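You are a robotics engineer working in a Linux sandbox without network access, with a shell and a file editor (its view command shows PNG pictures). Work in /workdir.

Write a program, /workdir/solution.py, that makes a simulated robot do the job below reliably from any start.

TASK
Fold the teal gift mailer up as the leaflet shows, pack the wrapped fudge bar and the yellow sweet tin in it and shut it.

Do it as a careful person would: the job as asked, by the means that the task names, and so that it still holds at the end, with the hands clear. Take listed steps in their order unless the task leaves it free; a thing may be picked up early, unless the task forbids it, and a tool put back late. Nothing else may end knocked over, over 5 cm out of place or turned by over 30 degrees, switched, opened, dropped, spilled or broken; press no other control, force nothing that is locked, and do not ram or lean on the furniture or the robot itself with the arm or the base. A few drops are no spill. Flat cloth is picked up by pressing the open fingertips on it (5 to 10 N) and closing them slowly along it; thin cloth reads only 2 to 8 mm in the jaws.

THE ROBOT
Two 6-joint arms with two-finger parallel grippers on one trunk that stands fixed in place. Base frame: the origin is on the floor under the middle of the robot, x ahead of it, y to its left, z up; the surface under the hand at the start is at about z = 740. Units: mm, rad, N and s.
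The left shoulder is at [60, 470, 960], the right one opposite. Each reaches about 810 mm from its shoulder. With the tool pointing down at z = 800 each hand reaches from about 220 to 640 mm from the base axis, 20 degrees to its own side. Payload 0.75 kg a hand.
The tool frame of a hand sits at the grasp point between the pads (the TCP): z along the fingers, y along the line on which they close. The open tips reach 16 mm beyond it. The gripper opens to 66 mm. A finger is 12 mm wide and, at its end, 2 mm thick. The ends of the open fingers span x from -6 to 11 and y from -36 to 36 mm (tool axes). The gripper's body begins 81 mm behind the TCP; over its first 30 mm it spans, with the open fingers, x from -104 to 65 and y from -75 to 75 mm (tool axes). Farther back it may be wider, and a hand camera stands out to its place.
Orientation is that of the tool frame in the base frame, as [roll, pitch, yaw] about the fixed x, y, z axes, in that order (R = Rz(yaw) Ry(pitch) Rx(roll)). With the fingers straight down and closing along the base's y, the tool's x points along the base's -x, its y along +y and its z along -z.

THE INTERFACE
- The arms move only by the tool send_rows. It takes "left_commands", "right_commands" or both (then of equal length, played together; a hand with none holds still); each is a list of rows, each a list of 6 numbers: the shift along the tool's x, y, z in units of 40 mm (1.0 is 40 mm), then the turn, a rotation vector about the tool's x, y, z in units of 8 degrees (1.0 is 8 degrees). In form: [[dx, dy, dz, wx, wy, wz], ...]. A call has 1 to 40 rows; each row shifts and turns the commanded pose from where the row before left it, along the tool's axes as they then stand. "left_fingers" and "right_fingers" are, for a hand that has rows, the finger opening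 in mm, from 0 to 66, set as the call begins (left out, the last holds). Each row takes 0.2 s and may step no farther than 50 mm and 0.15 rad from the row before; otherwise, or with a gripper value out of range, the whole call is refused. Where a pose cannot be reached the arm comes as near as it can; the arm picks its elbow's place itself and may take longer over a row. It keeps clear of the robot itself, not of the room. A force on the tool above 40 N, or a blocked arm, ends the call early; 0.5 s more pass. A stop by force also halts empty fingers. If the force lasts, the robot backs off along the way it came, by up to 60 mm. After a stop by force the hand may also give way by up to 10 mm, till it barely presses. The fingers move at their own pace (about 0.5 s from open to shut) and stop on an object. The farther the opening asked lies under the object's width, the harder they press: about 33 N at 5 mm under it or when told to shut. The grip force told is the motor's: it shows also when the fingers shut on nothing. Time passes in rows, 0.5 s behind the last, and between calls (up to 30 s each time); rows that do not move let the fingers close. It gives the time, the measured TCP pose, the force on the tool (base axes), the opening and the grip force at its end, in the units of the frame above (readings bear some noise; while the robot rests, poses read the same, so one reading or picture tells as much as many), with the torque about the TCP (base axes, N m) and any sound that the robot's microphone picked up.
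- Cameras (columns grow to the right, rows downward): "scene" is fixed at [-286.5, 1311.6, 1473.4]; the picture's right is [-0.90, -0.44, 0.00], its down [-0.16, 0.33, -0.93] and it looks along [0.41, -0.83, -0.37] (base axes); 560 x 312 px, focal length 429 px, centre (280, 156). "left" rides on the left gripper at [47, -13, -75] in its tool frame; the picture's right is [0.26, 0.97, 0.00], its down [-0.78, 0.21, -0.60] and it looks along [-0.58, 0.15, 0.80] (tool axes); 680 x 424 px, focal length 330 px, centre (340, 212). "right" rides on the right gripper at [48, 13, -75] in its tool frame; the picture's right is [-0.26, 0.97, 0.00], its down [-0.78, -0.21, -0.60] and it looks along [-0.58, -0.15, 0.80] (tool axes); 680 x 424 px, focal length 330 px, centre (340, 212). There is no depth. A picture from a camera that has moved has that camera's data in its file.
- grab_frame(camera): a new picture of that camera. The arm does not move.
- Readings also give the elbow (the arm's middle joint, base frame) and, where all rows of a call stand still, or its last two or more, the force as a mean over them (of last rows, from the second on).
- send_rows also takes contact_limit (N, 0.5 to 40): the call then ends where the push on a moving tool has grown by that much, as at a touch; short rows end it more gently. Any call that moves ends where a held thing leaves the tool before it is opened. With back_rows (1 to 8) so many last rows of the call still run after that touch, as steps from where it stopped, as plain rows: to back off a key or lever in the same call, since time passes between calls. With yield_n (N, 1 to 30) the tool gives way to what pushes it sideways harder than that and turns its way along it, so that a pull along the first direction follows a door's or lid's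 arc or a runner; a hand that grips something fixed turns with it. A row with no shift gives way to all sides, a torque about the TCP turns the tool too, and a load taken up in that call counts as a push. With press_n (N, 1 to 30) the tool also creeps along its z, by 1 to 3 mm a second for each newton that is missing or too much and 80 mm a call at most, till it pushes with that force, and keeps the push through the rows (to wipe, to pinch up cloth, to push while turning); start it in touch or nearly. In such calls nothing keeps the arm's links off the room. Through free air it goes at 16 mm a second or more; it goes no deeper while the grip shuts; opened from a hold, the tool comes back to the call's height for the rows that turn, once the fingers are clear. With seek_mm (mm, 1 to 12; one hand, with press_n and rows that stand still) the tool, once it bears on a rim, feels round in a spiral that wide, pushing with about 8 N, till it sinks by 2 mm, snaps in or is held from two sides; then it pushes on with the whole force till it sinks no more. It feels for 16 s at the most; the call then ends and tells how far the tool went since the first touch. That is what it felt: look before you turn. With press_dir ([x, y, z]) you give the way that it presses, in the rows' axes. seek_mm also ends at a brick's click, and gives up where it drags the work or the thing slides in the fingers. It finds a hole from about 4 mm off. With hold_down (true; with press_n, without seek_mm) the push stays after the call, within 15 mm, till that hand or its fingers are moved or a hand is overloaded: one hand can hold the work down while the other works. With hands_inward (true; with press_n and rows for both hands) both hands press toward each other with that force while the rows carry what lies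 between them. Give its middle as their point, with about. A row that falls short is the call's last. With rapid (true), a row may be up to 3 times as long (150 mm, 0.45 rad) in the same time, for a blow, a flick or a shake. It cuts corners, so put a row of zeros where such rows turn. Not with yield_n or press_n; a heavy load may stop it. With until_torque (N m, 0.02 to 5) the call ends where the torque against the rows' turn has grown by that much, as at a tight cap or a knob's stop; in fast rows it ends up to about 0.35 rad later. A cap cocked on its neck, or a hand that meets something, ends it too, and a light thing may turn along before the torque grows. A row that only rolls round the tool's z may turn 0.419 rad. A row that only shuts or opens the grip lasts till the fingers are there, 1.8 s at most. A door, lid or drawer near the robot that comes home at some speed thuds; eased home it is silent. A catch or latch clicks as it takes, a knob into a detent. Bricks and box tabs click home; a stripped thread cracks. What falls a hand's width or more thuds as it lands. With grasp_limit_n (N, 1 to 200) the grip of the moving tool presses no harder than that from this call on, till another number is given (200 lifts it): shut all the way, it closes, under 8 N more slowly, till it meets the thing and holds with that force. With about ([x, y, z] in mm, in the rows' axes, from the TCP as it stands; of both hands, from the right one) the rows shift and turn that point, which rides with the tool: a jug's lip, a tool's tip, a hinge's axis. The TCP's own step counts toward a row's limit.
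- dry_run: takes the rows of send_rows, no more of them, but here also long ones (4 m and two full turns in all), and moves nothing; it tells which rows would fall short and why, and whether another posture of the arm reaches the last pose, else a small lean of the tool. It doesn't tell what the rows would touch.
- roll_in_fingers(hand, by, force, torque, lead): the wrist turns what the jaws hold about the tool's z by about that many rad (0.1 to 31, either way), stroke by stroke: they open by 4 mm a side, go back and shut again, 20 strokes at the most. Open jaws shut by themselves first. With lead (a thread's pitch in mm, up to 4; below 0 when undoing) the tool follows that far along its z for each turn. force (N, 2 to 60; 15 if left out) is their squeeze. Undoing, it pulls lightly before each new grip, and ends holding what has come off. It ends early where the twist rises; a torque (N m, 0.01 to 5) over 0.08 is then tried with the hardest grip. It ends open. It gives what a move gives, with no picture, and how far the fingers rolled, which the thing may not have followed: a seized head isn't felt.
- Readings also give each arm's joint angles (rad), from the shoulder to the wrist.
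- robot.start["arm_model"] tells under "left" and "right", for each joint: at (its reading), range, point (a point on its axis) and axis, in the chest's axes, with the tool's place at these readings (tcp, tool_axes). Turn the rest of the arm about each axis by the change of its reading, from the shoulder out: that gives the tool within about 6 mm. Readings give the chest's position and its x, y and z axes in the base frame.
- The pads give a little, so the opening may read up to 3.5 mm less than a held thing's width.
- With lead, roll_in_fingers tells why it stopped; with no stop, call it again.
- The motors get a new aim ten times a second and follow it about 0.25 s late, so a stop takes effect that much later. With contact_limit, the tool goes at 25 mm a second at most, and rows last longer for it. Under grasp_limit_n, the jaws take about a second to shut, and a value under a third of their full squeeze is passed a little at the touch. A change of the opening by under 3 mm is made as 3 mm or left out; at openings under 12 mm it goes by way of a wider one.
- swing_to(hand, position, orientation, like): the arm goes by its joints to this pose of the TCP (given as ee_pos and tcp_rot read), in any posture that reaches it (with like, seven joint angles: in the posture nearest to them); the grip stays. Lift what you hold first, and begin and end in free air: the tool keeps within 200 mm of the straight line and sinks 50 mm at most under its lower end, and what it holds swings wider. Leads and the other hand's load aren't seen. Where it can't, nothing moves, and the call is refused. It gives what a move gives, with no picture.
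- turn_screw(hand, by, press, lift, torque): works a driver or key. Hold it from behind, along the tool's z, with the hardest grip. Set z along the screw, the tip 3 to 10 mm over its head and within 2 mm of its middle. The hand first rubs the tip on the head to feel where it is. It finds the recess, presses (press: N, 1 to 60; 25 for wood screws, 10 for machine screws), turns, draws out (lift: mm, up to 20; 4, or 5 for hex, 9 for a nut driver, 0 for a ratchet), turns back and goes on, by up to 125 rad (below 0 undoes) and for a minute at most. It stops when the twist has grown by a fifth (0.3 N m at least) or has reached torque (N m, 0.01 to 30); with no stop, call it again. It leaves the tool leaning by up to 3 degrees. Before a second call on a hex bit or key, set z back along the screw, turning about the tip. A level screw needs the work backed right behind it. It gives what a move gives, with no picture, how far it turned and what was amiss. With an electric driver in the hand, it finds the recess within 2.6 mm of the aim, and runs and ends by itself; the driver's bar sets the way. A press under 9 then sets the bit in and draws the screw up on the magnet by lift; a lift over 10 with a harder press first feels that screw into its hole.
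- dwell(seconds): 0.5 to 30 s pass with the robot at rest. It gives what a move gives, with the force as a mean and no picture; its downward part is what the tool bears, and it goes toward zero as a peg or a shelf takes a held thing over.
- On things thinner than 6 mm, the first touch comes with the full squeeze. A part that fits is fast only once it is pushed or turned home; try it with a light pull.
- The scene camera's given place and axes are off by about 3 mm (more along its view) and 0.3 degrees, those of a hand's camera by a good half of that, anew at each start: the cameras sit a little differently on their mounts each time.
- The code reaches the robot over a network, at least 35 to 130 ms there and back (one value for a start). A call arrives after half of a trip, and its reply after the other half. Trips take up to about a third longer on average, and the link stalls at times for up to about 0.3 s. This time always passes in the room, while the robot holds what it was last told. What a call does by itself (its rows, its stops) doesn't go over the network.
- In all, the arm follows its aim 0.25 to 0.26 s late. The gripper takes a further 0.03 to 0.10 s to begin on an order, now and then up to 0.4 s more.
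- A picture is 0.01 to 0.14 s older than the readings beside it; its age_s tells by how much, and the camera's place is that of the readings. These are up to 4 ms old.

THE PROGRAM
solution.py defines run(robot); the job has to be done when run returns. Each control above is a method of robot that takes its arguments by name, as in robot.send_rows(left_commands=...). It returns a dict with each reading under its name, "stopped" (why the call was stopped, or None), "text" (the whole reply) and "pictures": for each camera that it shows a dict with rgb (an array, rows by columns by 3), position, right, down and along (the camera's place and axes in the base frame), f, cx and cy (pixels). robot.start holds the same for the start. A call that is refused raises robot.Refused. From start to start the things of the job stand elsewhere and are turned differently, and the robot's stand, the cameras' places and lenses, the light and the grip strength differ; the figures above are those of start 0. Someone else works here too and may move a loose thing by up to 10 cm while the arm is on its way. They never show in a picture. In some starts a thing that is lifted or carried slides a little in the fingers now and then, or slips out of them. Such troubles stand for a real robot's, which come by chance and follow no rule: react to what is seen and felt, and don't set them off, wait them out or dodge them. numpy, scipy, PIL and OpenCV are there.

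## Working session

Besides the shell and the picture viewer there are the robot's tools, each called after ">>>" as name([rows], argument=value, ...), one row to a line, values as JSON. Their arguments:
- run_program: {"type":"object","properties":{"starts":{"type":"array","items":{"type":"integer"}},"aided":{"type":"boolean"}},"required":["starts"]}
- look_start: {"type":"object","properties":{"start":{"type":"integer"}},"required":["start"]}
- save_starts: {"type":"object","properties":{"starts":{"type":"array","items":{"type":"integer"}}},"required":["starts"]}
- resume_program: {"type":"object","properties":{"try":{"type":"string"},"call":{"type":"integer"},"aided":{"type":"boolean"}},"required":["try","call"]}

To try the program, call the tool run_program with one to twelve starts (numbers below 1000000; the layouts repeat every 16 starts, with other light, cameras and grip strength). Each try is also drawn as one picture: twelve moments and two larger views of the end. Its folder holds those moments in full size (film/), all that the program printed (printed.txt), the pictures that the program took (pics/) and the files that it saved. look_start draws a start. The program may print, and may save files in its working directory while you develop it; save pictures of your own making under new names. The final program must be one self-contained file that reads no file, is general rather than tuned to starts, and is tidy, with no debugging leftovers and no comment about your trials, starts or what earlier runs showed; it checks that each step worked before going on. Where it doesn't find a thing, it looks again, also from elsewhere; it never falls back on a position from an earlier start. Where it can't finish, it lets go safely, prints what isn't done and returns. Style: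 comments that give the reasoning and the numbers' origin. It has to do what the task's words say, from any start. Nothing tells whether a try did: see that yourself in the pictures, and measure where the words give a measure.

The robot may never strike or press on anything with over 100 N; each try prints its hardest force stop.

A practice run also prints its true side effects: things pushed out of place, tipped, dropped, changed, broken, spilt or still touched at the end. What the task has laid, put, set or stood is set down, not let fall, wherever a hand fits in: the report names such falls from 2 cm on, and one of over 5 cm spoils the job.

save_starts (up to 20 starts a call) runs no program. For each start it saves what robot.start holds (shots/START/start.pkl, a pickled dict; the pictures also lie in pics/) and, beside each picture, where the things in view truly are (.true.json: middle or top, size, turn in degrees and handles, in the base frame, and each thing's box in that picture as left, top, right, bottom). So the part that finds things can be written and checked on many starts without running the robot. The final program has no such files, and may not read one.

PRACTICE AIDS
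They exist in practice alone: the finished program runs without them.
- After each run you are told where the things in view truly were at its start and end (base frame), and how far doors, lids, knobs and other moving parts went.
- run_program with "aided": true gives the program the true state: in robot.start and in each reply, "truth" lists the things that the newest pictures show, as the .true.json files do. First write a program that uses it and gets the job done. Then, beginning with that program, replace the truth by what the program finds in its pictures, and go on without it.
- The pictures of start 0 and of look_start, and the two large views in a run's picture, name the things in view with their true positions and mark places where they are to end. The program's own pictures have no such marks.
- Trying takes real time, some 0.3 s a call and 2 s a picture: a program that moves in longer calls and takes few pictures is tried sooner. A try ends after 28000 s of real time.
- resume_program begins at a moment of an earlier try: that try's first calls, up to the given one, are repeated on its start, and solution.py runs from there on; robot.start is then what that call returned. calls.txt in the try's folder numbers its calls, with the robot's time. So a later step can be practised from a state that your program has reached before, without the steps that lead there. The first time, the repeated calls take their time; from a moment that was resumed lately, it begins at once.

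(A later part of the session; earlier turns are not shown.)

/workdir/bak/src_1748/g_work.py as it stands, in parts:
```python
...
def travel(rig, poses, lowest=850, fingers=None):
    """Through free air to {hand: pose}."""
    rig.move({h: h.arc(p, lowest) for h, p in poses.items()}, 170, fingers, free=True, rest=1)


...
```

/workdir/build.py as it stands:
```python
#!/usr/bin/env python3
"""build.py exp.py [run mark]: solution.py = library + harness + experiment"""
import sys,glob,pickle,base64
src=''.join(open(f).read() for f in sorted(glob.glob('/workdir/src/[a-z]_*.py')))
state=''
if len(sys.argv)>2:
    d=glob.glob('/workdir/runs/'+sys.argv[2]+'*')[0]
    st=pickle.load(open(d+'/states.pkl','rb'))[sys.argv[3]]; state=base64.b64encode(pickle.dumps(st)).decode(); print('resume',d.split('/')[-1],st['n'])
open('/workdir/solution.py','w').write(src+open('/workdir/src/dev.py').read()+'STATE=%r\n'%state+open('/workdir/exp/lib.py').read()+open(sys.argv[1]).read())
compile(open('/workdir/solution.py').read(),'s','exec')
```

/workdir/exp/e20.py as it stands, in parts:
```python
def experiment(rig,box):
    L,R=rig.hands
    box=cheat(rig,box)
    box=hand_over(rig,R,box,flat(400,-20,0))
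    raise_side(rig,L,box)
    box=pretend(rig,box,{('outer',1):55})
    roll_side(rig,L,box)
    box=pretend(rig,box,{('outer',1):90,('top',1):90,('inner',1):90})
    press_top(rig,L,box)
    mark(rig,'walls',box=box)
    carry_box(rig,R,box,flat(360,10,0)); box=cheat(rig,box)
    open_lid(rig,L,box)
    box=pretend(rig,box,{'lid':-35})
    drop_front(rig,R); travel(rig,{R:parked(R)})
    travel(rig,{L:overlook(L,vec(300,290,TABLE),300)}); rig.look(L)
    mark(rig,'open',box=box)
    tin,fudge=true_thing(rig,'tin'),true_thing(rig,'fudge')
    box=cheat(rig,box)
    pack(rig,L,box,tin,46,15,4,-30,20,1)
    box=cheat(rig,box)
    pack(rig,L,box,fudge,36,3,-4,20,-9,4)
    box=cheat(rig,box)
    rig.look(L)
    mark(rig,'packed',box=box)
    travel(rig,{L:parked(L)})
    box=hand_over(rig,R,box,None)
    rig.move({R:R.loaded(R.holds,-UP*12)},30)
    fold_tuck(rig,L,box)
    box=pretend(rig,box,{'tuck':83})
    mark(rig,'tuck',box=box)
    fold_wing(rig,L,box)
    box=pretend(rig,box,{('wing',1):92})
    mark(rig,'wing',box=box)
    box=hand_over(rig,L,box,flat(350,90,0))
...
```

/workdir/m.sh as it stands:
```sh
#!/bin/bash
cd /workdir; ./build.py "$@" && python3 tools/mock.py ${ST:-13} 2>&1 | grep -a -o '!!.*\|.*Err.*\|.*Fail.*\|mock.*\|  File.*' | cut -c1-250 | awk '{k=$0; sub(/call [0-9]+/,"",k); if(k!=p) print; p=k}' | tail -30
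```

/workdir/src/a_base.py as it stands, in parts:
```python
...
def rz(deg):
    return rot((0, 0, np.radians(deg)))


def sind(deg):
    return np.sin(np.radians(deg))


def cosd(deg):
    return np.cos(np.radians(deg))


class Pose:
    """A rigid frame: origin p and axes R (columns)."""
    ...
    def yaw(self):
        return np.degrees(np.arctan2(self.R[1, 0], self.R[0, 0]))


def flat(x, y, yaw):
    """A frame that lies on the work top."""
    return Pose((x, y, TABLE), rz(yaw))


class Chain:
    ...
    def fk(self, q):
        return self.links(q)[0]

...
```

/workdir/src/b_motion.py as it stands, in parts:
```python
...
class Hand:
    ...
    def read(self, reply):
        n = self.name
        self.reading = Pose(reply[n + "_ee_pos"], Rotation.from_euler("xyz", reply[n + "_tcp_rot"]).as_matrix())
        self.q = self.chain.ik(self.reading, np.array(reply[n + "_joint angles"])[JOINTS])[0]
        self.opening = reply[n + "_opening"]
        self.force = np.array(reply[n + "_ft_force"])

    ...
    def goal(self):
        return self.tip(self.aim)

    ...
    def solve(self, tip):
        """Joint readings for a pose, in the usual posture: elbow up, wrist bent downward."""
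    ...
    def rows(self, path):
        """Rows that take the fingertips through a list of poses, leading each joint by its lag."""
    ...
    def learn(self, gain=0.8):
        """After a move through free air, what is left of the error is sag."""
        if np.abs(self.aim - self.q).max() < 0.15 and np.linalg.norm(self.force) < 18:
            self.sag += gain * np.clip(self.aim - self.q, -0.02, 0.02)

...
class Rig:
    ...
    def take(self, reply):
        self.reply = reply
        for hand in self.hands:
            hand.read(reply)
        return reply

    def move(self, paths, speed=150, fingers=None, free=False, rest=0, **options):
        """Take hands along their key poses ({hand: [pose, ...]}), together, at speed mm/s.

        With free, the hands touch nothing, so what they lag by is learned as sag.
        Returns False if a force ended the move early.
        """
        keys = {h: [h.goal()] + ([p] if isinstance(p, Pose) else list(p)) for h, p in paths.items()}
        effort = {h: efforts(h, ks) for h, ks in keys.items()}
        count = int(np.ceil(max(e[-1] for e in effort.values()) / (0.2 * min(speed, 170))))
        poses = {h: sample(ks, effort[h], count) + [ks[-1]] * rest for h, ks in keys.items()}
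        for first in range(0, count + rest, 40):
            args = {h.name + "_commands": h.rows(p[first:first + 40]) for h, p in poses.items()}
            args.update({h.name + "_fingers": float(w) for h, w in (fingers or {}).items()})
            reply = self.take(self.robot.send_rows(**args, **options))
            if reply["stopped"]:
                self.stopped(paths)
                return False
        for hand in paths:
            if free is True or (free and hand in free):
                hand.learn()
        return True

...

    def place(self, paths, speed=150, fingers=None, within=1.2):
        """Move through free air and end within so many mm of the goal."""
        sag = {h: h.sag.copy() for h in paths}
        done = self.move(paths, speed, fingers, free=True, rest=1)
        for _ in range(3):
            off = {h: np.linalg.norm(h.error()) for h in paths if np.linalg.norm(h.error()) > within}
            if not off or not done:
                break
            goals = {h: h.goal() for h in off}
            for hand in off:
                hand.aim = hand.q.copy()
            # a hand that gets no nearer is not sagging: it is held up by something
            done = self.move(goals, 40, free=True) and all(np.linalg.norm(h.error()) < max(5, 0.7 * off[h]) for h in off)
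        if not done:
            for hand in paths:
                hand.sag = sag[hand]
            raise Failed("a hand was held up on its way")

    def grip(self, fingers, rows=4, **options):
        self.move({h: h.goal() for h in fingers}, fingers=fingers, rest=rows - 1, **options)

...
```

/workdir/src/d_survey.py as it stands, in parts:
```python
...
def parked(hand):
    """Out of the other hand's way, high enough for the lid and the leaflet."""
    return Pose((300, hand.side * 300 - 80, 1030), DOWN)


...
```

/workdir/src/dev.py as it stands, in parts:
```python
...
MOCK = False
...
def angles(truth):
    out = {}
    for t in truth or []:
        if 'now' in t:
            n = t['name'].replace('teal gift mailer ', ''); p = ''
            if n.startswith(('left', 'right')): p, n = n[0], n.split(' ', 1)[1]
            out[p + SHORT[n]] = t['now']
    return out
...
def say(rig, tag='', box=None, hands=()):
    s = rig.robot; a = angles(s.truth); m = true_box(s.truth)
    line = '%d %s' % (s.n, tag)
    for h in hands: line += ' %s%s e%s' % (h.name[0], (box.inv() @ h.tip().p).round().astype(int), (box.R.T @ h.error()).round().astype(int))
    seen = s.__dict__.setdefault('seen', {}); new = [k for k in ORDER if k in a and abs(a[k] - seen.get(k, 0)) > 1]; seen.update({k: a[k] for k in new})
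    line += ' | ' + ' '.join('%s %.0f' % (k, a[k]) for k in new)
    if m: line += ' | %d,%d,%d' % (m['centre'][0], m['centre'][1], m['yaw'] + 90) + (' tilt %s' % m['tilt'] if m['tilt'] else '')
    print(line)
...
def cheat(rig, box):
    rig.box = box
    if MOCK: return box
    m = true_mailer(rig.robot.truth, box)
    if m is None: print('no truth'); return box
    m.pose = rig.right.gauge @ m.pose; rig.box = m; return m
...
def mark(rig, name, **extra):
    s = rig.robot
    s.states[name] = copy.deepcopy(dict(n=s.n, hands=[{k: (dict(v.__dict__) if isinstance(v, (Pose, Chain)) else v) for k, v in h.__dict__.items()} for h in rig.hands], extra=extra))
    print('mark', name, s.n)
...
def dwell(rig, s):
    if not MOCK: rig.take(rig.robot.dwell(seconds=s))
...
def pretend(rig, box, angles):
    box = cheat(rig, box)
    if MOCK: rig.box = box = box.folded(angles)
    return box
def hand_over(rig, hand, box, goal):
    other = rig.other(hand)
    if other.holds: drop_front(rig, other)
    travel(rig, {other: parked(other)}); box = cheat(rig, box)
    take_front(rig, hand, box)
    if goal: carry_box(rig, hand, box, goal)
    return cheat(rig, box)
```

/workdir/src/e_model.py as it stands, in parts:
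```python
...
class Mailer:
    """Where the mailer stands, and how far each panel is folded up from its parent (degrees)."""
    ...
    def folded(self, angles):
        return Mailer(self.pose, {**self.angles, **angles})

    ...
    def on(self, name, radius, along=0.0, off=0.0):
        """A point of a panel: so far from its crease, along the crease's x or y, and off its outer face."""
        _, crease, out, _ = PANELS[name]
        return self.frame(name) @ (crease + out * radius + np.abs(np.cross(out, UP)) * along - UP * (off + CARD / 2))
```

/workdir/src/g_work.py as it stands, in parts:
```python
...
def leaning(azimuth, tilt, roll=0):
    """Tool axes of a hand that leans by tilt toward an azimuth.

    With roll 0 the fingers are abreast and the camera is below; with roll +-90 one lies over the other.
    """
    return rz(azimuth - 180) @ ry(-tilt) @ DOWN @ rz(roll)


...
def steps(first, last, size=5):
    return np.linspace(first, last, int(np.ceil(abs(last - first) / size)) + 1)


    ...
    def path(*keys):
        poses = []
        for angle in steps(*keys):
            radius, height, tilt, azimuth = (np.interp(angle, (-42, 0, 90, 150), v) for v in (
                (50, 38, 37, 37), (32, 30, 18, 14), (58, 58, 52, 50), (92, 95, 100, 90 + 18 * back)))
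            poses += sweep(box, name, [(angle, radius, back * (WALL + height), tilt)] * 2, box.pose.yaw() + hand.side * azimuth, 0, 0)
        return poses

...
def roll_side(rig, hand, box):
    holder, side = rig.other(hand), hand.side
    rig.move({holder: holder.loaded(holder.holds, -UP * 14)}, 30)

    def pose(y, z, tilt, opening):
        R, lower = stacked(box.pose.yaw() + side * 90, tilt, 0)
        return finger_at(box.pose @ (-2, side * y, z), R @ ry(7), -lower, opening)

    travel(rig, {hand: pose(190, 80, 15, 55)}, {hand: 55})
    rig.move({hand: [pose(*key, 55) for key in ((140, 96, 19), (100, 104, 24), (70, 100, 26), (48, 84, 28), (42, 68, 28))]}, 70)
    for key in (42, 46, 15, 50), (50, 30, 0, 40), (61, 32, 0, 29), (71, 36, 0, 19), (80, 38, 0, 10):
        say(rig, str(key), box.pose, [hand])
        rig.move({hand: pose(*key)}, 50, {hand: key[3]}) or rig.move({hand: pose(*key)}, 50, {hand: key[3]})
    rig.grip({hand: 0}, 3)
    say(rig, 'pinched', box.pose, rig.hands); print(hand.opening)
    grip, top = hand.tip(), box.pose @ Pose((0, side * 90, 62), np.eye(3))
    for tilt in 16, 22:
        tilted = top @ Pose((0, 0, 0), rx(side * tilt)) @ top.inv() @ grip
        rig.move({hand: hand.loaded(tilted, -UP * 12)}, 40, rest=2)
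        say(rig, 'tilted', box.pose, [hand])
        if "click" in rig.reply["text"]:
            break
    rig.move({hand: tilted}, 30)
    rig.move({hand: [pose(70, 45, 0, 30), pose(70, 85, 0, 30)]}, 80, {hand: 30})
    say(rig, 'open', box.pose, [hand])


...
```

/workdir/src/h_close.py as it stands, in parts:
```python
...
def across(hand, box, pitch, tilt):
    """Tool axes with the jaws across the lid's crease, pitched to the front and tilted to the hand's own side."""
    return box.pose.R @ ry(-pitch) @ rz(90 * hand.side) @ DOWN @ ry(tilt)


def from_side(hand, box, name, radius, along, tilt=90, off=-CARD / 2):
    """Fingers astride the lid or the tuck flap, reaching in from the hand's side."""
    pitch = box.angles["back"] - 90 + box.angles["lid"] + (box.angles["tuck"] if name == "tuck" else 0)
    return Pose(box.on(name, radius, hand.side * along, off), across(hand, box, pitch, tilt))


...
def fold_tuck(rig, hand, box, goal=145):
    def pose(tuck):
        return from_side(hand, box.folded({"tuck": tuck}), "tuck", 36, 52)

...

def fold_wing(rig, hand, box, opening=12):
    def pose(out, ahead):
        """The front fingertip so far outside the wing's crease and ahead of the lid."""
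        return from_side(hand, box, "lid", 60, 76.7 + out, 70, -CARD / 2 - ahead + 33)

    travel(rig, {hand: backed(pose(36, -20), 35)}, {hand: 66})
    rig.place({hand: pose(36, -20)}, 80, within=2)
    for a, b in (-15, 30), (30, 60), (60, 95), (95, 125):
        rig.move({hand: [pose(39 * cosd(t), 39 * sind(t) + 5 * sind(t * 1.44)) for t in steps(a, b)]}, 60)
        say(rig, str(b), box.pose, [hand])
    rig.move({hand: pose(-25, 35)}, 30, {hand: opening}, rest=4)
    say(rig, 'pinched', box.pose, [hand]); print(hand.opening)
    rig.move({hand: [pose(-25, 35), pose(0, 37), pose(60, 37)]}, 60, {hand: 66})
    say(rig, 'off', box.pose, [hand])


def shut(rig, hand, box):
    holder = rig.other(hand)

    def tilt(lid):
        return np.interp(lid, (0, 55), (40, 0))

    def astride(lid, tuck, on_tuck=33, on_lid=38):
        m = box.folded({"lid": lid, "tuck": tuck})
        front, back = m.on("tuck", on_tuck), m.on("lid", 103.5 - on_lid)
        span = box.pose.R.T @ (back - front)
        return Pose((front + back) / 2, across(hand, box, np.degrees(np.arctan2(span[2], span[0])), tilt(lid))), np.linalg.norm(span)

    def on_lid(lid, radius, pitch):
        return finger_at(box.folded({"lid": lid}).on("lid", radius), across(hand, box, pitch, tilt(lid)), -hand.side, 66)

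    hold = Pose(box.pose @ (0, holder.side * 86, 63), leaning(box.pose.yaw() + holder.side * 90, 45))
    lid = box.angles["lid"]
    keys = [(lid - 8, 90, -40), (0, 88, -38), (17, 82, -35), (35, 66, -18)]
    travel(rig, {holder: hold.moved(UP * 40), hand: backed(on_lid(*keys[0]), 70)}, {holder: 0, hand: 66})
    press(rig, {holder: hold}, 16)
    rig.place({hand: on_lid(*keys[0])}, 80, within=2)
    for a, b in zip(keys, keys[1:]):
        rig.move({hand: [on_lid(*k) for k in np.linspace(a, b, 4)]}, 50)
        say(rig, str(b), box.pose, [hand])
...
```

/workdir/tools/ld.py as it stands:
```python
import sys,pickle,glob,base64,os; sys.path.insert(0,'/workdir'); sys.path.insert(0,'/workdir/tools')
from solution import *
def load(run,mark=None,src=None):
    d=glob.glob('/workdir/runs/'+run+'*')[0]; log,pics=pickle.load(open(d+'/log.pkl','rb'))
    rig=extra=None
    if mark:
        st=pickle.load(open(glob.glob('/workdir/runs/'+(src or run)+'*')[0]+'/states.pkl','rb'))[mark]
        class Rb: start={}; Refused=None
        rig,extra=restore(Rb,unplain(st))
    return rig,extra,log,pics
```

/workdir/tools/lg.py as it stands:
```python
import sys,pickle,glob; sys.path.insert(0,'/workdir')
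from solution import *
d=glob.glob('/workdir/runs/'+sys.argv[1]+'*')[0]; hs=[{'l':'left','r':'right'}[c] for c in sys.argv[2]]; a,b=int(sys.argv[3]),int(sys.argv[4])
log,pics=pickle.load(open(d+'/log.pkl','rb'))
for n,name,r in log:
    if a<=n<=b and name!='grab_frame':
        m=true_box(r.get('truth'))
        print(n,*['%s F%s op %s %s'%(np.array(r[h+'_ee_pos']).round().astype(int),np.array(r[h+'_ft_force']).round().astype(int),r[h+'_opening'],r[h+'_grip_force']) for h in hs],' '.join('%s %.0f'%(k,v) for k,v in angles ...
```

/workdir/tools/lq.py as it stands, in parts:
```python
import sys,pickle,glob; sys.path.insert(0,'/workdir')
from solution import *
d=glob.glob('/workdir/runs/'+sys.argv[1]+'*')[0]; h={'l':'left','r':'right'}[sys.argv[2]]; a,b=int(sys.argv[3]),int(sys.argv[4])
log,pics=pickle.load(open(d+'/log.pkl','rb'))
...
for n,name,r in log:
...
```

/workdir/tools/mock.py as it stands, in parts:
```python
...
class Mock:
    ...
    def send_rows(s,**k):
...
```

```bash
cd /workdir && cat > /tmp/t.py <<'E'
import sys; sys.path.insert(0,'/workdir/tools')
from ld import *
rig,ex,_,_=load('042','rolled'); L,R=rig.hands
np.set_printoptions(precision=2)
print(L.chain.range.T)
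for pose in (flat(375,50,0),flat(390,50,-20),flat(390,80,20)):
  for t0 in (0,-10,20):
    print(pose.p,pose.yaw(),t0)
    box=Mailer(pose,{'back':88})
    for lid,r,pitch,tilt in ((-40,90,-40,40),(17,82,-35,28),(37,66,-5,13),(55,66,16,t0),(72,66,33,t0)):
        p=Pose(box.folded({'lid':lid}).on('lid',r),across(L,box,pitch,tilt))
        q,e=L.solve(p); print('  ',lid,q,round(e))
E
python3 /tmp/t.py
```

```text
[[-3.05 -1.82  0.03 -3.05 -1.83 -3.05]
 [ 3.05  1.22  3.11  3.05  2.2   3.05]]
[375.  50. 740.] 0.0 0
   -40 [0.47 1.21 0.29 1.   1.71 2.39] 35
   17 [0.59 0.86 0.96 0.8  1.54 2.22] 0
   37 [0.8  0.63 1.28 0.3  1.13 2.29] 0
   55 [ 1.    0.59  1.41 -0.22  1.01  2.71] 0
   72 [ 1.13  0.57  1.61 -0.67  0.84 -3.06] 11
[375.  50. 740.] 0.0 -10
   -40 [0.47 1.21 0.29 1.   1.71 2.39] 35
   17 [0.59 0.86 0.96 0.8  1.54 2.22] 0
   37 [0.8  0.63 1.28 0.3  1.13 2.29] 0
   55 [ 1.04  0.71  1.21 -0.29  1.26  2.75] 0
   72 [ 1.16  0.67  1.43 -0.63  1.09  3.05] 15
[375.  50. 740.] 0.0 20
   -40 [0.47 1.21 0.29 1.   1.71 2.39] 35
   17 [0.59 0.86 0.96 0.8  1.54 2.22] 0
   37 [0.8  0.63 1.28 0.3  1.13 2.29] 0
   55 [0.91 0.44 1.72 0.06 0.53 2.43] 0
   72 [ 1.04  0.44  1.91 -0.94  0.33 -2.89] 0
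[390.  50. 740.] -20.0 0
   -40 [0.54 1.21 0.05 0.9  2.   2.26] 113
   17 [0.63 1.21 0.07 0.78 2.07 2.26] 40
   37 [0.78 0.76 1.05 0.31 1.32 1.96] 0
   55 [ 0.95  0.58  1.44 -0.14  0.91  2.28] 0
   72 [ 1.04  0.5   1.74 -0.66  0.56  2.82] 0
[390.  50. 740.] -20.0 -10
   -40 [0.54 1.21 0.05 0.9  2.   2.26] 113
   17 [0.63 1.21 0.07 0.78 2.07 2.26] 40
   37 [0.78 0.76 1.05 0.31 1.32 1.96] 0
   55 [ 1.01  0.65  1.3  -0.29  1.1   2.41] 0
   72 [ 1.1   0.57  1.62 -0.7   0.8   2.88] 0
[390.  50. 740.] -20.0 20
   -40 [0.54 1.21 0.05 0.9  2.   2.26] 113
   17 [0.63 1.21 0.07 0.78 2.07 2.26] 40
   37 [0.78 0.76 1.05 0.31 1.32 1.96] 0
   55 [0.81 0.49 1.63 0.38 0.63 1.77] 0
   72 [0.88 0.43 1.92 0.26 0.13 1.82] 0
[390.  80. 740.] 20.0 0
   -40 [0.35 0.78 1.26 1.07 1.26 2.12] 0
   17 [0.51 0.62 1.41 0.88 1.22 2.25] 0
   37 [0.75 0.53 1.46 0.27 0.99 2.58] 0
   55 [ 0.96  0.59  1.4  -0.25  1.09  3.02] 0
   72 [ 1.1   0.63  1.51 -0.62  1.05 -2.9 ] 0
[390.  80. 740.] 20.0 -10
   -40 [0.35 0.78 1.26 1.07 1.26 2.12] 0
   17 [0.51 0.62 1.41 0.88 1.22 2.25] 0
   37 [0.75 0.53 1.46 0.27 0.99 2.58] 0
   55 [ 0.98  0.72  1.18 -0.26  1.36  3.01] 0
   72 [ 1.11  0.75  1.29 -0.55  1.3  -2.98] 0
[390.  80. 740.] 20.0 20
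   -40 [0.35 0.78 1.26 1.07 1.26 2.12] 0
   17 [0.51 0.62 1.41 0.88 1.22 2.25] 0
   37 [0.75 0.53 1.46 0.27 0.99 2.58] 0
   55 [ 0.91  0.41  1.77 -0.22  0.55  3.  ] 0
   72 [ 1.06  0.46  1.86 -0.94  0.57 -2.6 ] 0
```

```bash
cd /workdir && python3 - <<'E'
p='/workdir/src/h_close.py'; s=open(p).read()
s=s.replace('''    def tilt(lid):
        return np.interp(lid, (0, 55), (40, 0))
''','''    def axes(lid, pitch):
        return across(hand, box, pitch, np.interp(lid, (0, 55), (40, 0))) @ rz(180)
''')
s=s.replace('front, back = m.on("tuck", on_tuck), m.on("lid", 103.5 - on_lid)','front, back = m.on("tuck", on_tuck, hand.side * 15), m.on("lid", 103.5 - on_lid, hand.side * 15)')
s=s.replace("across(hand, box, np.degrees(np.arctan2(span[2], span[0])), tilt(lid)))","axes(lid, np.degrees(np.arctan2(span[2], span[0]))))")
s=s.replace('''.on("lid", radius), across(hand, box, pitch, tilt(lid)), -hand.side, 66)''','''.on("lid", radius, hand.side * 15), axes(lid, pitch), hand.side, 66)''')
s=s.replace("leaning(box.pose.yaw() + holder.side * 90, 45))","across(holder, box, 0, 55))").replace("holder.side * 86, 63)","holder.side * 86, 67)")
open(p,'w').write(s)
E
sed -i 's/flat(375,50,0)/flat(385,80,15)/' exp/e20.py
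BOX=1 ./m.sh exp/e20.py 042 rolled | tail -14;  python3 tools/mock.py 13 2>&1 | grep -v '!!' | head -30 | cut -c1-600 | tail -5
```

```text
!! call 315 {'left fingers platform': 5, 'left rail platform': -10}
!! call 316 {'left rail platform': -10}
!! call 317 {'left rail platform': 3}
!! call 321 {('left', 'lid'): 12}
!! call 334 {('left', ('wing', 1)): 10}
!! call 335 {('left', ('wing', 1)): 6}
!! call 344 {('left', ('wing', 1)): 7}
!! call 345 {('left', ('wing', 1)): 5}
!! call 356 {'right wrist leaflet': 4, 'right fore leaflet': 9}
!! call 361 {('right', ('wing', -1)): 7}
!! call 362 {('right', ('wing', -1)): 5}
!! call 374 {('left', 'tuck'): 7}
!! call 375 {('left', 'tuck'): 1}
mock time 269 s, 385 calls
358 30; 359 60; 360 95; 361 125; 362 pinched; 12.0
363 off; 364 carried; mark wings 367
373 (0, 88, -38); 374 (17, 82, -35); 375 (35, 66, -18); 376 astride; 41.231441204329705 41.231441204329705
377 55; 378 63; 379 72; 380 opened; 381 (82, 66, 10); 382 (90, 66, -5); 383 pressed; 384 off; 385 shut; 385 end; 
mock time 269 s, 385 calls
```

>>> resume_program(try="042_start13", call=257, aided=true)

```text
start 13: the program ran to its end; ended at 938 s after 115 calls; force stops 0; side effects: giftbox left inner is still touched; picture: runs/043_start13/film.png
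truly, at the start (base frame, mm): teal gift mailer middle [327.0, -157.0, 741.0], turned -77.0 degrees; wrapped fudge bar middle [303.0, 149.0, 749.0], turned 3.0 degrees; teal gift mailer inside top [331.0, -156.0, 743.0], turned -77.0 degrees; yellow sweet tin middle [497.0, 104.0, 749.0], turned 19.0 degrees; teal gift mailer left inner wall middle [285.0, 24.0, 741.0], turned to 0.0 degrees (shut 90.0, open 0.0); teal gift mailer left wall top middle [293.0, -8.0, 741.0], turned to 0.0 degrees (shut 90.0, open 0.0); teal gift mailer left back ear middle [383.0, -33.0, 741.0], turned to 0.0 degrees (shut 90.0, open 0.0); teal gift mailer left outer wall middle [300.0, -41.0, 741.0], turned to -0.0 degrees (shut 90.0, open 0.0); teal gift mailer right outer wall middle [354.0, -273.0, 741.0], turned to -0.0 degrees (shut 90.0, open 0.0); teal gift mailer right wall top middle [361.0, -306.0, 741.0], turned to 0.0 degrees (shut 90.0, open 0.0); teal gift mailer right back ear middle [432.0, -244.0, 741.0], turned to 0.0 degrees (shut 90.0, open 0.0); teal gift mailer right inner wall middle [369.0, -338.0, 741.0], turned to 0.0 degrees (shut 90.0, open 0.0); teal gift mailer left lid wing middle [467.0, -23.0, 741.0], turned to 0.0 degrees (shut 90.0, open 0.0); teal gift mailer right front ear middle [271.0, -281.0, 741.0], turned to -0.0 degrees (shut 90.0, open 0.0); teal gift mailer back wall middle [409.0, -138.0, 741.0], turned to -0.0 degrees (shut 90.0, open 0.0); teal gift mailer left front ear middle [222.0, -70.0, 741.0], turned to -0.0 degrees (shut 90.0, open 0.0)
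truly, at the end (base frame, mm): teal gift mailer middle [389.0, -17.0, 741.0], turned -93.0 degrees; wrapped fudge bar middle [367.0, 3.0, 752.0], turned -93.0 degrees; teal gift mailer inside top [393.0, -17.0, 743.0], turned -93.0 degrees; yellow sweet tin middle [405.0, -49.0, 752.0], turned -94.0 degrees; teal gift mailer left inner wall middle [393.0, 81.0, 800.0], turned to 79.4 degrees (shut 90.0, open 0.0); teal gift mailer front wall middle [335.0, -14.0, 772.0], turned to 89.2 degrees (shut 90.0, open 0.0); teal gift mailer left outer wall middle [394.0, 91.0, 765.0], turned to 49.8 degrees (shut 90.0, open 0.0); teal gift mailer left lid wing middle [443.0, 80.0, 855.0], turned to 3.4 degrees (shut 90.0, open 0.0); teal gift mailer lid middle [440.0, -19.0, 854.0], turned to 2.2 degrees (shut 90.0, open 0.0); teal gift mailer back wall middle [442.0, -19.0, 772.0], turned to 90.1 degrees (shut 90.0, open 0.0); teal gift mailer tuck flap middle [412.0, -18.0, 913.0], turned to 72.5 degrees (shut 90.0, open 0.0); teal gift mailer right front ear middle [355.0, -100.0, 771.0], turned to 89.5 degrees (shut 90.0, open 0.0); teal gift mailer right wall top middle [385.0, -102.0, 803.0], turned to 78.8 degrees (shut 90.0, open 0.0); teal gift mailer right inner wall middle [385.0, -98.0, 774.0], turned to 100.4 degrees (shut 90.0, open 0.0); teal gift mailer right outer wall middle [385.0, -105.0, 772.0], turned to 89.6 degrees (shut 90.0, open 0.0); teal gift mailer right lid wing middle [435.0, -118.0, 855.0], turned to 0.1 degrees (shut 90.0, open 0.0)
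truly, parts that move: teal gift mailer left inner wall turns from 90 (shut) to 0 (open) degrees: 0 at the start, 0 to 112.4 on the way, 79.4 at the end; teal gift mailer left wall top turns from 90 (shut) to 0 (open) degrees: 0 at the start, 0 to 99.7 on the way, 41.8 at the end; teal gift mailer left back ear turns from 90 (shut) to 0 (open) degrees: 0 at the start, 0 to 104.5 on the way, 104.5 at the end; teal gift mailer left outer wall turns from 90 (shut) to 0 (open) degrees: -0 at the start, -0 to 90.6 on the way, 49.8 at the end; teal gift mailer right outer wall turns from 90 (shut) to 0 (open) degrees: -0 at the start, -0 to 90.4 on the way, 89.6 at the end; teal gift mailer right wall top turns from 90 (shut) to 0 (open) degrees: 0 at the start, -0.1 to 79.8 on the way, 78.8 at the end; teal gift mailer right back ear turns from 90 (shut) to 0 (open) degrees: 0 at the start, -8.6 to 158.7 on the way, 89.5 at the end; teal gift mailer right inner wall turns from 90 (shut) to 0 (open) degrees: 0 at the start, -0.1 to 111.5 on the way, 100.4 at the end
35,-1 tilt 1
302 pressed l[-3 83 64] e[ 12 -13  28] | lO 50 lT 54 lI 66 lBE 85 | 395,-37,-1
303 off l[ -4  84 103] e[-1  1 -1] | lI 58 | 396,-36,-1
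mark walls 303
304 carried r[-36 -23  55] e[18  5 23] | LID -4 | 376,13,-2 tilt 3
307 bent l[120  50  96] e[ -9 -12   2] r[-48 -32  55] e[23  5 23] | FW 82 BW 82 LID -38 lBE 81 lW -2 | 381,9,-6 tilt 10
308 off l[120 146 143] e[ 4  2 -1] r[-54 -29  55] e[18  7 23] | FW 85 BW 86 LID -16 lBE 83 | 375,15,-2 tilt 4
mark open 314
45.3
324 in l[ 22 -32  20] e[-1 -2  2] | FW 87 LID -15 lO 47 | 375,17,-1
      bar [-126.  271.    9.] -90 0
      tin [ 21. -32.  23.] -90 20
326 out l[  6 -30 118] e[0 0 1] |  | 375,17,-1
      bar [-126.  271.    9.] -90 0
      tin [ 23. -32.  12.] -90 0
36.1
334 in l[-22  18  17] e[-1 -2  1] |  | 375,17,-1 tilt 1
      bar [-21.  19.  21.] -89 9
      tin [ 23. -32.  12.] -90 1
336 out l[-35  19 115] e[-1 -1 -1] | LID -16 | 376,17,-1
      bar [-20.  19.  12.] -90 0
      tin [ 23. -32.  12.] -90 0
mark packed 337
345 gripped r[-55 -39  34] e[0 0 2] | FW 89 BW 87 LID -15 rT 79 rI 100 | 378,9,-5
2.1
351 pinched l[ 90  53 197] e[0 1 0] |  | 377,9,-4
1.8
352 50 l[ 68  52 192] e[-1  0  1] | TF 47 | 377,9,-4
353 90 l[ 52  52 173] e[-1  0  1] | TF 88 | 377,9,-4
354 120 l[ 50  52 154] e[-3  0  1] | LID -14 TF 118 lW -13 | 377,9,-4
355 145 l[ 57  52 140] e[-3  0  1] | TF 142 lW -31 | 377,9,-4
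357 off l[ 56 147 175] e[0 0 0] | LID -11 lW -12 | 377,10,-4 tilt 1
mark tuck 357
360 30 l[ 85 115 115] e[ 4  5 -3] | BW 89 lBE 85 lW 20 | 377,10,-3 tilt 1
361 60 l[ 76 110 120] e[11 14 -2] | lT 55 | 376,10,-3 tilt 1
362 95 l[ 69  82 123] e[7 9 1] | LID 16 lT 58 lI 60 lW 19 | 376,10,-3 tilt 1
363 125 l[ 76  61 121] e[5 6 1] | BW 90 TF 73 lBE 86 | 375,10,-3 tilt 1
364 pinched l[ 71  54 120] e[ 2  2 -1] | LID 5 lI 58 lW 9 | 375,10,-3 tilt 1
12.0
365 off l[ 68 137 121] e[ 1  0 -1] | lO 45 lW 4 | 374,11,-2 tilt 1
mark wing 365
Traceback (most recent call last):
  File "solution.py", line 1383, in run
    try: experiment(rig, **extra)
         ~~~~~~~~~~^^^^^^^^^^^^^^
  File "solution.py", line 1461, in experiment
    box=hand_over(rig,L,box,flat(350,90,0))
  File "solution.py", line 1402, in hand_over
    take_front(rig, hand, box)
    ~~~~~~~~~~^^^^^^^^^^^^^^^^
  File "solution.py", line 1034, in take_front
    rig.place({hand: grip}, 80)
    ~~~~~~~~~^^^^^^^^^^^^^^^^^^
  File "solution.py", line 350, in place
    raise Failed("a hand was held up on its way")
<run_path>.Failed: a hand was held up on its way
```

```bash
cd /workdir && head -32 runs/043*/printed.txt
```

```text
267 gripped r[-54 -40  31] e[ 1 -2 -1] | FW 89 BW 88 TF 15 lBE 80 rO 90 rT 77 rI 102 rFE 90 rBE 89 | 403,-28,-5 tilt 1
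2.3
268 carried r[-53 -41  31] e[ 1 -3 -1] |  | 399,-38,-4 tilt 1
274 lifted l[  1 216  34] e[1 0 0] r[-55 -35  36] e[ 1 -4 -2] |  | 397,-39,-3 tilt 6
275 under l[  2 174  39] e[2 1 1] r[-55 -36  36] e[ 1 -4 -2] |  | 397,-39,-3 tilt 6
276 5 l[  3 173  40] e[3 0 2] | lO 7 lT 3 lI 3 | 397,-39,-3 tilt 1
277 30 l[  4 167  79] e[ 4  5 -2] | lO 20 lT 10 lI 9 | 398,-39,-4
278 60 l[  6 133 120] e[ 6  7 -1] | FW 88 lO 49 lT 9 lBE 85 | 398,-39,-4
279 90 l[ 13  81 140] e[13  8  4] | lO 79 lI 7 | 398,-39,-4
280 up l[ 17  38 131] e[17 10  4] | lO 90 lT 29 lI 13 | 398,-39,-4
281 side l[  6 192 142] e[6 6 0] | lT 11 lI 1 | 398,-39,-4
285 (42, 46, 15, 50) l[12 69 60] e[14  3  5] | lT 69 lI 12 lBE 90 | 398,-39,-4
286 (50, 30, 0, 40) l[14 67 47] e[16  1  8] | lT 94 lI 10 | 398,-39,-4
287 (61, 32, 0, 29) l[16 70 41] e[18  0 11] | lT 100 lI 26 | 398,-40,-4
288 (71, 36, 0, 19) l[16 75 40] e[18 -1  8] | lI 38 | 398,-40,-4
   STOP 289 stopped in row 1 (left hand): the held thing left the tool; the commanded pose is now the measured one
290 (80, 38, 0, 10) l[13 82 38] e[15  1  2] | lI 59 | 397,-39,-3
292 pinched l[11 84 38] e[13 -1  0] r[-57 -30  31] e[ 7  7 17] | lO 89 lT 96 lI 66 | 395,-37,-3
17.0
293 tilted l[13 84 36] e[ 10 -11  16] | lO 90 lT 90 lI 72 lBE 92 | 396,-37,-3
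294 tilted l[13 85 38] e[ 10 -12  18] | lT 88 lI 74 lBE 94 | 396,-38,-3
296 open l[ 5 94 65] e[  7   9 -20] | FW 89 LID -1 lO 72 lT 58 lI 59 lBE 88 | 395,-35,-1 tilt 1
302 pressed l[-3 83 64] e[ 12 -13  28] | lO 50 lT 54 lI 66 lBE 85 | 395,-37,-1
303 off l[ -4  84 103] e[-1  1 -1] | lI 58 | 396,-36,-1
mark walls 303
304 carried r[-36 -23  55] e[18  5 23] | LID -4 | 376,13,-2 tilt 3
307 bent l[120  50  96] e[ -9 -12   2] r[-48 -32  55] e[23  5 23] | FW 82 BW 82 LID -38 lBE 81 lW -2 | 381,9,-6 tilt 10
308 off l[120 146 143] e[ 4  2 -1] r[-54 -29  55] e[18  7 23] | FW 85 BW 86 LID -16 lBE 83 | 375,15,-2 tilt 4
mark open 314
45.3
324 in l[ 22 -32  20] e[-1 -2  2] | FW 87 LID -15 lO 47 | 375,17,-1
      bar [-126.  271.    9.] -90 0
```

View /workdir/runs/043_start13/film.png

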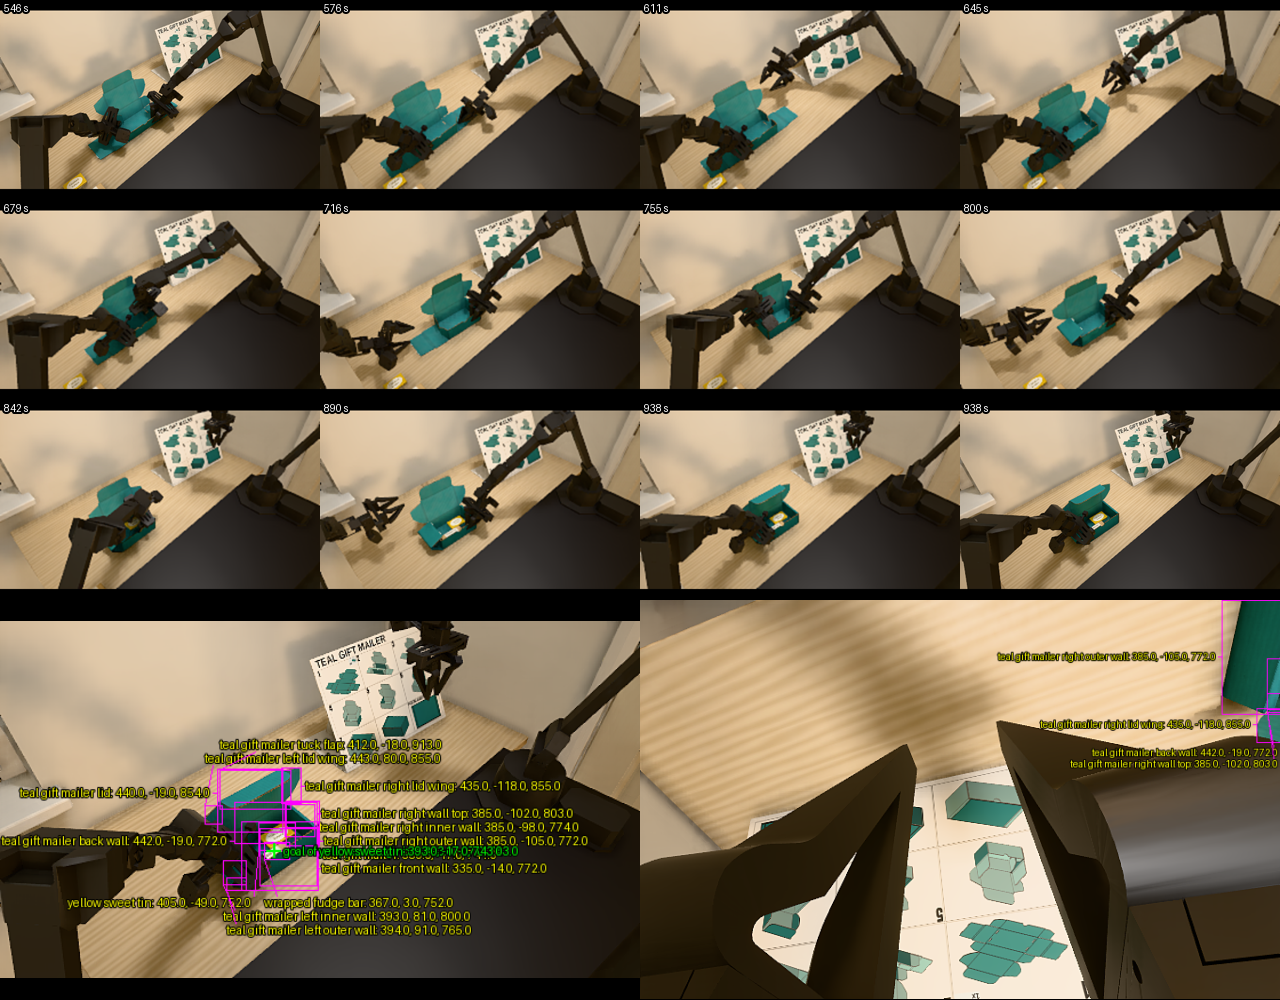

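```bash
cd /workdir && python3 tools/lg.py 043 r 286 292 | cut -c1-70; python3 tools/lg.py 042 l 244 248 | cut -c1-70; python3 tools/lq.py 043 l 258 264; python3 tools/lg.py 043 l 355 360 | grep -o 'TF [0-9]*'
```

```text
286 [335 -75 779] F[ 2 -1 23] op 2.1 32.5 lT 94 lI 10 lO 90 lBE 90 FW 
287 [336 -76 779] F[ 0  1 22] op 2.1 33.1 lT 100 lI 26 lO 90 lBE 90 FW
288 [336 -76 779] F[ 1  0 23] op 2.1 33.3 lT 99 lI 38 lO 90 lBE 90 FW 
289 [335 -75 779] F[-2 -1  0] op 2.1 33.0 lT 99 lI 58 lO 90 lBE 90 FW 
290 [334 -75 779] F[1 1 0] op 2.1 32.3 lT 99 lI 59 lO 90 lBE 90 FW 88 
291 [333 -74 779] F[1 3 0] op 1.8 32.5 lT 96 lI 65 lO 89 lBE 89 FW 89 
292 [333 -74 779] F[2 3 0] op 1.8 32.7 lT 96 lI 66 lO 89 lBE 89 FW 89 
244 [341  50 788] F[ 1 -1 13] op 1.8 33.1 rT 73 rI 41 rO 90 rFE 90 rBE
245 [341  50 788] F[ 0  0 13] op 1.8 33.2 rI 57 rT 79 rO 90 rFE 90 rBE
246 [341  50 788] F[ 1 -1  1] op 1.8 33.1 rI 73 rT 78 rO 88 rFE 89 rBE
247 [341  50 788] F[ 0 -1  1] op 1.8 32.6 rI 73 rT 78 rO 88 rFE 89 rBE
248 [341  50 788] F[ 0 -1  0] op 1.8 32.8 rT 76 rI 87 rO 89 rFE 89 rBE
258 q [0.85 0.55 1.82 0.98 0.41 1.64] q-aim [  1 -36 -12  11 -15   7] sag [ -4  14   8   7   3 -12] cmd-pos [ -6   4 -13] F [ 0 -1 -5] {}
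259 q [0.85 0.55 1.81 0.99 0.41 1.63] q-aim [  1 -36 -14  24 -14  -3] sag [ -4  14   8   7   3 -12] cmd-pos [ -6   6 -14] F [-1 -1 -3] {}
260 q [0.8  0.37 1.92 0.89 0.48 1.69] q-aim [  0 -37 -11  28 -19 -16] sag [ -4  14   8   7   3 -12] cmd-pos [ -6  10 -18] F [ 5 -5 -5] {}
261 q [ 0.79 -0.07  1.68  0.06  1.52  0.82] q-aim [ -5 -30  11  -1   4  25] sag [-5 30 15 -9 19  1] cmd-pos [ 5  1 -9] F [-1  0 -4] {}
262 q [ 0.78 -0.07  1.67  0.06  1.52  0.82] q-aim [ -6 -33   8  -1   4  23] sag [ -2  46   6  -7  16 -15] cmd-pos [  5   0 -11] F [ 0 -2 -1] {}
263 q [ 0.78 -0.07  1.67  0.06  1.52  0.82] q-aim [ -6 -35   8  -1   4  23] sag [ -2  46   6  -7  16 -15] cmd-pos [  5   0 -11] F [ 1 -3 -1] {}
264 q [ 0.78 -0.07  1.67  0.06  1.52  0.82] q-aim [ -6 -35   8  -1   4  23] sag [ -2  46   6  -7  16 -15] cmd-pos [  5   0 -11] F [ 1 -3 -1] {}
TF 142
TF 82
```

```bash
cd /workdir && python3 - <<'E'
p='src/b_motion.py'; s=open(p).read()
a=s.index("        for first in range(0, count + rest, 40):"); b=s.index("    def place(")
s=s[:a]+'''        left, slips = count + rest, 0
        while left > 0:
            args = {h.name + "_commands": h.rows(p[-left:][:40]) for h, p in poses.items()}
            args.update({h.name + "_fingers": float(w) for h, w in (fingers or {}).items()})
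            stop = self.take(self.robot.send_rows(**args, **options))["stopped"]
            if not stop:
                left -= 40
                continue
            # After any stop the robot takes the measured poses of both hands as their commands.
            for hand in self.hands:
                poses.setdefault(hand, [hand.goal()] * left)
                hand.command, hand.aim, hand.way = hand.reading, hand.q.copy(), np.zeros(6)
            slips += 1
            if "left the tool" not in stop or slips > 3:      # card sliding out of half-shut jaws is no reason to halt
                return False
            left = max(left - int(re.search(r"\\d+", stop).group()) + 1, 1)
        for hand in paths:
            if free is True or (free and hand in free):
                hand.learn()
        return True

'''+s[b:]
open(p,'w').write(s)
p='src/a_base.py'; s=open(p).read()
open(p,'w').write('import re\n\n'+s)
p='src/g_work.py'; s=open(p).read()
s=s.replace(" or rig.move({hand: pose(*key)}, 50, {hand: key[3]})","")
open(p,'w').write(s)
p='src/h_close.py'; s=open(p).read()
s=s.replace('"tuck", 36, 52)','"tuck", 36, 52, 78)')
a=s.index("def fold_wing"); b=s.index("def shut")
s=s[:a]+'''def at_wing(hand, box, out, ahead=34.4):
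    """Open jaws at the lid's side edge, the front fingertip so far outside the wing's crease and ahead of the lid."""
    return from_side(hand, box, "lid", 58, 76.7 + out, 70, 33 - ahead)


def take_lid(rig, hand, box):
    travel(rig, {hand: at_wing(hand, box, 68)}, {hand: 66})
    rig.place({hand: at_wing(hand, box, -25)}, 100, within=2)
    rig.grip({hand: 0}, 4)
    say(rig, 'lid held', box.pose, [hand]); print(hand.opening)


def drop_lid(rig, hands, box):
    rig.grip({h: 66 for h in hands}, 2)
    rig.move({h: at_wing(h, box, 68) for h in hands}, 100)
    say(rig, 'dropped', box.pose, hands)


def fold_wing(rig, hand, box, opening=0):
    travel(rig, {hand: at_wing(hand, box, 68, -22)}, {hand: 66})
    rig.place({hand: at_wing(hand, box, 36, -22)}, 80, within=2)
    for a, b in (-15, 30), (30, 60), (60, 95), (95, 125):
        rig.move({hand: [at_wing(hand, box, 39 * cosd(t), 39 * sind(t) + 3) for t in steps(a, b)]}, 60)
        say(rig, str(b), box.pose, [hand])
    rig.move({hand: at_wing(hand, box, -25)}, 30, {hand: opening}, rest=4)
    say(rig, 'pinched', box.pose, [hand]); print(hand.opening)


'''+s[b:]
open(p,'w').write(s)
p='exp/e20.py'; s=open(p).read()
s=s.replace("    box=cheat(rig,box)\n    box=hand_over(rig,R","    box=cheat(rig,box); L.command=L.reading; L.aim=L.q.copy(); L.way*=0\n    if MOCK: L.command=L.chain.fk(L.aim)\n    box=hand_over(rig,R",1)
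s=s.replace("flat(360,10,0)","flat(360,85,0)")
a=s.index("    travel(rig,{L:parked(L)})\n    box=hand_over(rig,R,box,None)")
s=s[:a]+'''    take_lid(rig,R,box)
    box=cheat(rig,box)
    fold_tuck(rig,L,box)
    box=pretend(rig,box,{'tuck':83})
    mark(rig,'tuck',box=box)
    fold_wing(rig,L,box)
    drop_lid(rig,[R],box)
    box=pretend(rig,box,{('wing',1):170})
    mark(rig,'wing',box=box)
    fold_wing(rig,R,box,10)
    drop_lid(rig,[L,R],box)
    box=pretend(rig,box,{('wing',1):92,('wing',-1):92})
    mark(rig,'wings',box=box)
    shut(rig,L,box)
    dwell(rig,10); say(rig,'end')
'''
s=s.replace("flat(360,85,0)","flat(375,85,8)")
open(p,'w').write(s)
E
BOX=1 ./m.sh exp/e20.py 042 rolled | tail -22;  python3 tools/mock.py 13 2>&1 | grep -v '!!' | head -30 | cut -c1-600 | tail -22
```

```text
!! call 314 {'left fingers platform': 10}
!! call 315 {'left fingers platform': 5, 'left rail platform': -10}
!! call 316 {'left rail platform': -10}
!! call 317 {'left rail platform': 3}
!! call 321 {('left', 'lid'): 12}
!! call 325 {('right', ('wing', -1)): 5}
!! call 326 {('right', ('wing', -1)): 4}
!! call 333 {('left', ('wing', 1)): 7}
!! call 334 {('left', ('wing', 1)): 8}
!! call 336 {'left d405 table': 7}
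!! call 341 {('left', ('wing', 1)): 7}
!! call 342 {('left', ('wing', 1)): 4}
!! call 343 {('right', ('wing', -1)): 5}
  File "/workdir/tools/mock.py", line 91, in <module>
  File "/workdir/tools/mock.py", line 90, in main
mock time %.0f s, %d calls'%(m.t,m.n))
  File "/workdir/solution.py", line 1480, in experiment
  File "/workdir/solution.py", line 1241, in fold_wing
  File "/workdir/solution.py", line 866, in travel
  File "/workdir/solution.py", line 811, in route
    raise Failed("the %s hand cannot reach %s" % (hand.name, np.round(tip.p)))
solution.Failed: the right hand cannot reach [530. -39. 814.]
329 pinched; 0.0
330 50; 331 90; 332 120; 333 145; 335 off; mark tuck 335
338 30; 339 60; 340 95; 341 125; 342 pinched; 0.0
344 dropped; mark wing 344
Traceback (most recent call last):
  File "/workdir/tools/mock.py", line 91, in <module>
    if __name__=='__main__': main(int(sys.argv[1]))
                             ~~~~^^^^^^^^^^^^^^^^^^
  File "/workdir/tools/mock.py", line 90, in main
    S.experiment(rig,**extra); print('\nmock time %.0f s, %d calls'%(m.t,m.n))
    ~~~~~~~~~~~~^^^^^^^^^^^^^
  File "/workdir/solution.py", line 1480, in experiment
    fold_wing(rig,R,box,10)
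    ~~~~~~~~~^^^^^^^^^^^^^^
  File "/workdir/solution.py", line 1241, in fold_wing
    travel(rig, {hand: at_wing(hand, box, 68, -22)}, {hand: 66})
    ~~~~~~^^^^^^^^^^^^^^^^^^^^^^^^^^^^^^^^^^^^^^^^^^^^^^^^^^^^^^
  File "/workdir/solution.py", line 866, in travel
    way = route(rig, hand, poses[hand], max([hand.opening, *opening.values()]))
  File "/workdir/solution.py", line 811, in route
    raise Failed("the %s hand cannot reach %s" % (hand.name, np.round(tip.p)))
solution.Failed: the right hand cannot reach [530. -39. 814.]
```

```bash
cd /workdir && python3 - <<'E'
p='src/h_close.py'; s=open(p).read()
s=s.replace('76.7 + out, 70, 33 - ahead','76.7 + out, 75, 33 - ahead')
s=s.replace('''    say(rig, 'lid held', box.pose, [hand]); print(hand.opening)
''','''    say(rig, 'lid held', box.pose, [hand]); print(hand.opening)
    rig.move({hand: [at_wing(hand, box.folded({"lid": a}), -25) for a in steps(box.angles["lid"], 2)]}, 60, rest=1)
    box.angles["lid"] = 2
    say(rig, 'upright', box.pose, [hand])
''')
open(p,'w').write(s)
E
sed -i "s/flat(375,85,8)/flat(365,85,0)/; s/{'lid':-35}/{'lid':-28}/" exp/e20.py
BOX=1 ./m.sh exp/e20.py 042 rolled | tail -22;  python3 tools/mock.py 13 2>&1 | grep -v '!!' | head -30 | cut -c1-600 | tail -4
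```

```text
!! call 320 {('left', 'lid'): 9}
!! call 321 {('left', 'lid'): 7}
!! call 322 {('left', 'lid'): 12}
!! call 324 {'right wrist leaflet': -4}
!! call 325 {('right', ('wing', -1)): 5}
!! call 326 {('right', ('wing', -1)): 4}
!! call 328 {('left', 'tuck'): 0}
!! call 334 {('left', ('wing', 1)): 7}
!! call 335 {('left', ('wing', 1)): 8}
!! call 342 {('left', ('wing', 1)): 7}
!! call 343 {('left', ('wing', 1)): 4}
!! call 344 {('right', ('wing', -1)): 5}
!! call 346 {'right wrist leaflet': -4}
!! call 347 {'right wrist leaflet': 6}
!! call 351 {('right', ('wing', -1)): 7}
!! call 352 {('right', ('wing', -1)): 4}
!! call 353 {('right', ('wing', -1)): 5}
!! call 365 {('left', 'tuck'): 12}
!! call 368 {('left', 'tuck'): 3}
!! call 369 {('left', 'tuck'): 0}
!! call 371 {('left', 'tuck'): 1}
mock time 245 s, 372 calls
354 dropped; mark wings 354
360 (0, 88, -38); 361 (17, 82, -35); 362 (35, 66, -18); 363 astride; 41.231441204329776 41.231441204329776
364 55; 365 63; 366 72; 367 opened; 368 (82, 66, 10); 369 (90, 66, -5); 370 pressed; 371 off; 372 shut; 372 end; 
mock time 245 s, 372 calls
```

```bash
cd /workdir && sed -i "s/flat(365,85,0)/flat(368,95,-6)/" exp/e20.py
./m.sh exp/e20.py 042 rolled | tail -22
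```

```text
resume 042_start13 257
!! call 294 {'hands': 13}
!! call 295 {'hands': 3}
!! call 314 {'left fingers platform': 10}
!! call 315 {'left fingers platform': 5, 'left rail platform': -10}
!! call 316 {'left rail platform': -10}
!! call 317 {'left rail platform': 3}
mock time 253 s, 372 calls
```

```bash
cd /workdir && sed -i "s/^    carry_box(rig,R,box,flat(368,95,-6))/    travel(rig,{L:Pose((330,300,900),across(L,box,0,45))}); carry_box(rig,R,box,flat(368,95,-6))/" exp/e20.py
./m.sh exp/e20.py 042 rolled | tail -22
```

```text
resume 042_start13 257
!! call 315 {'left fingers platform': 10}
!! call 316 {'left fingers platform': 5, 'left rail platform': -10}
!! call 317 {'left rail platform': -10}
!! call 318 {'left rail platform': 3}
mock time 252 s, 373 calls
```

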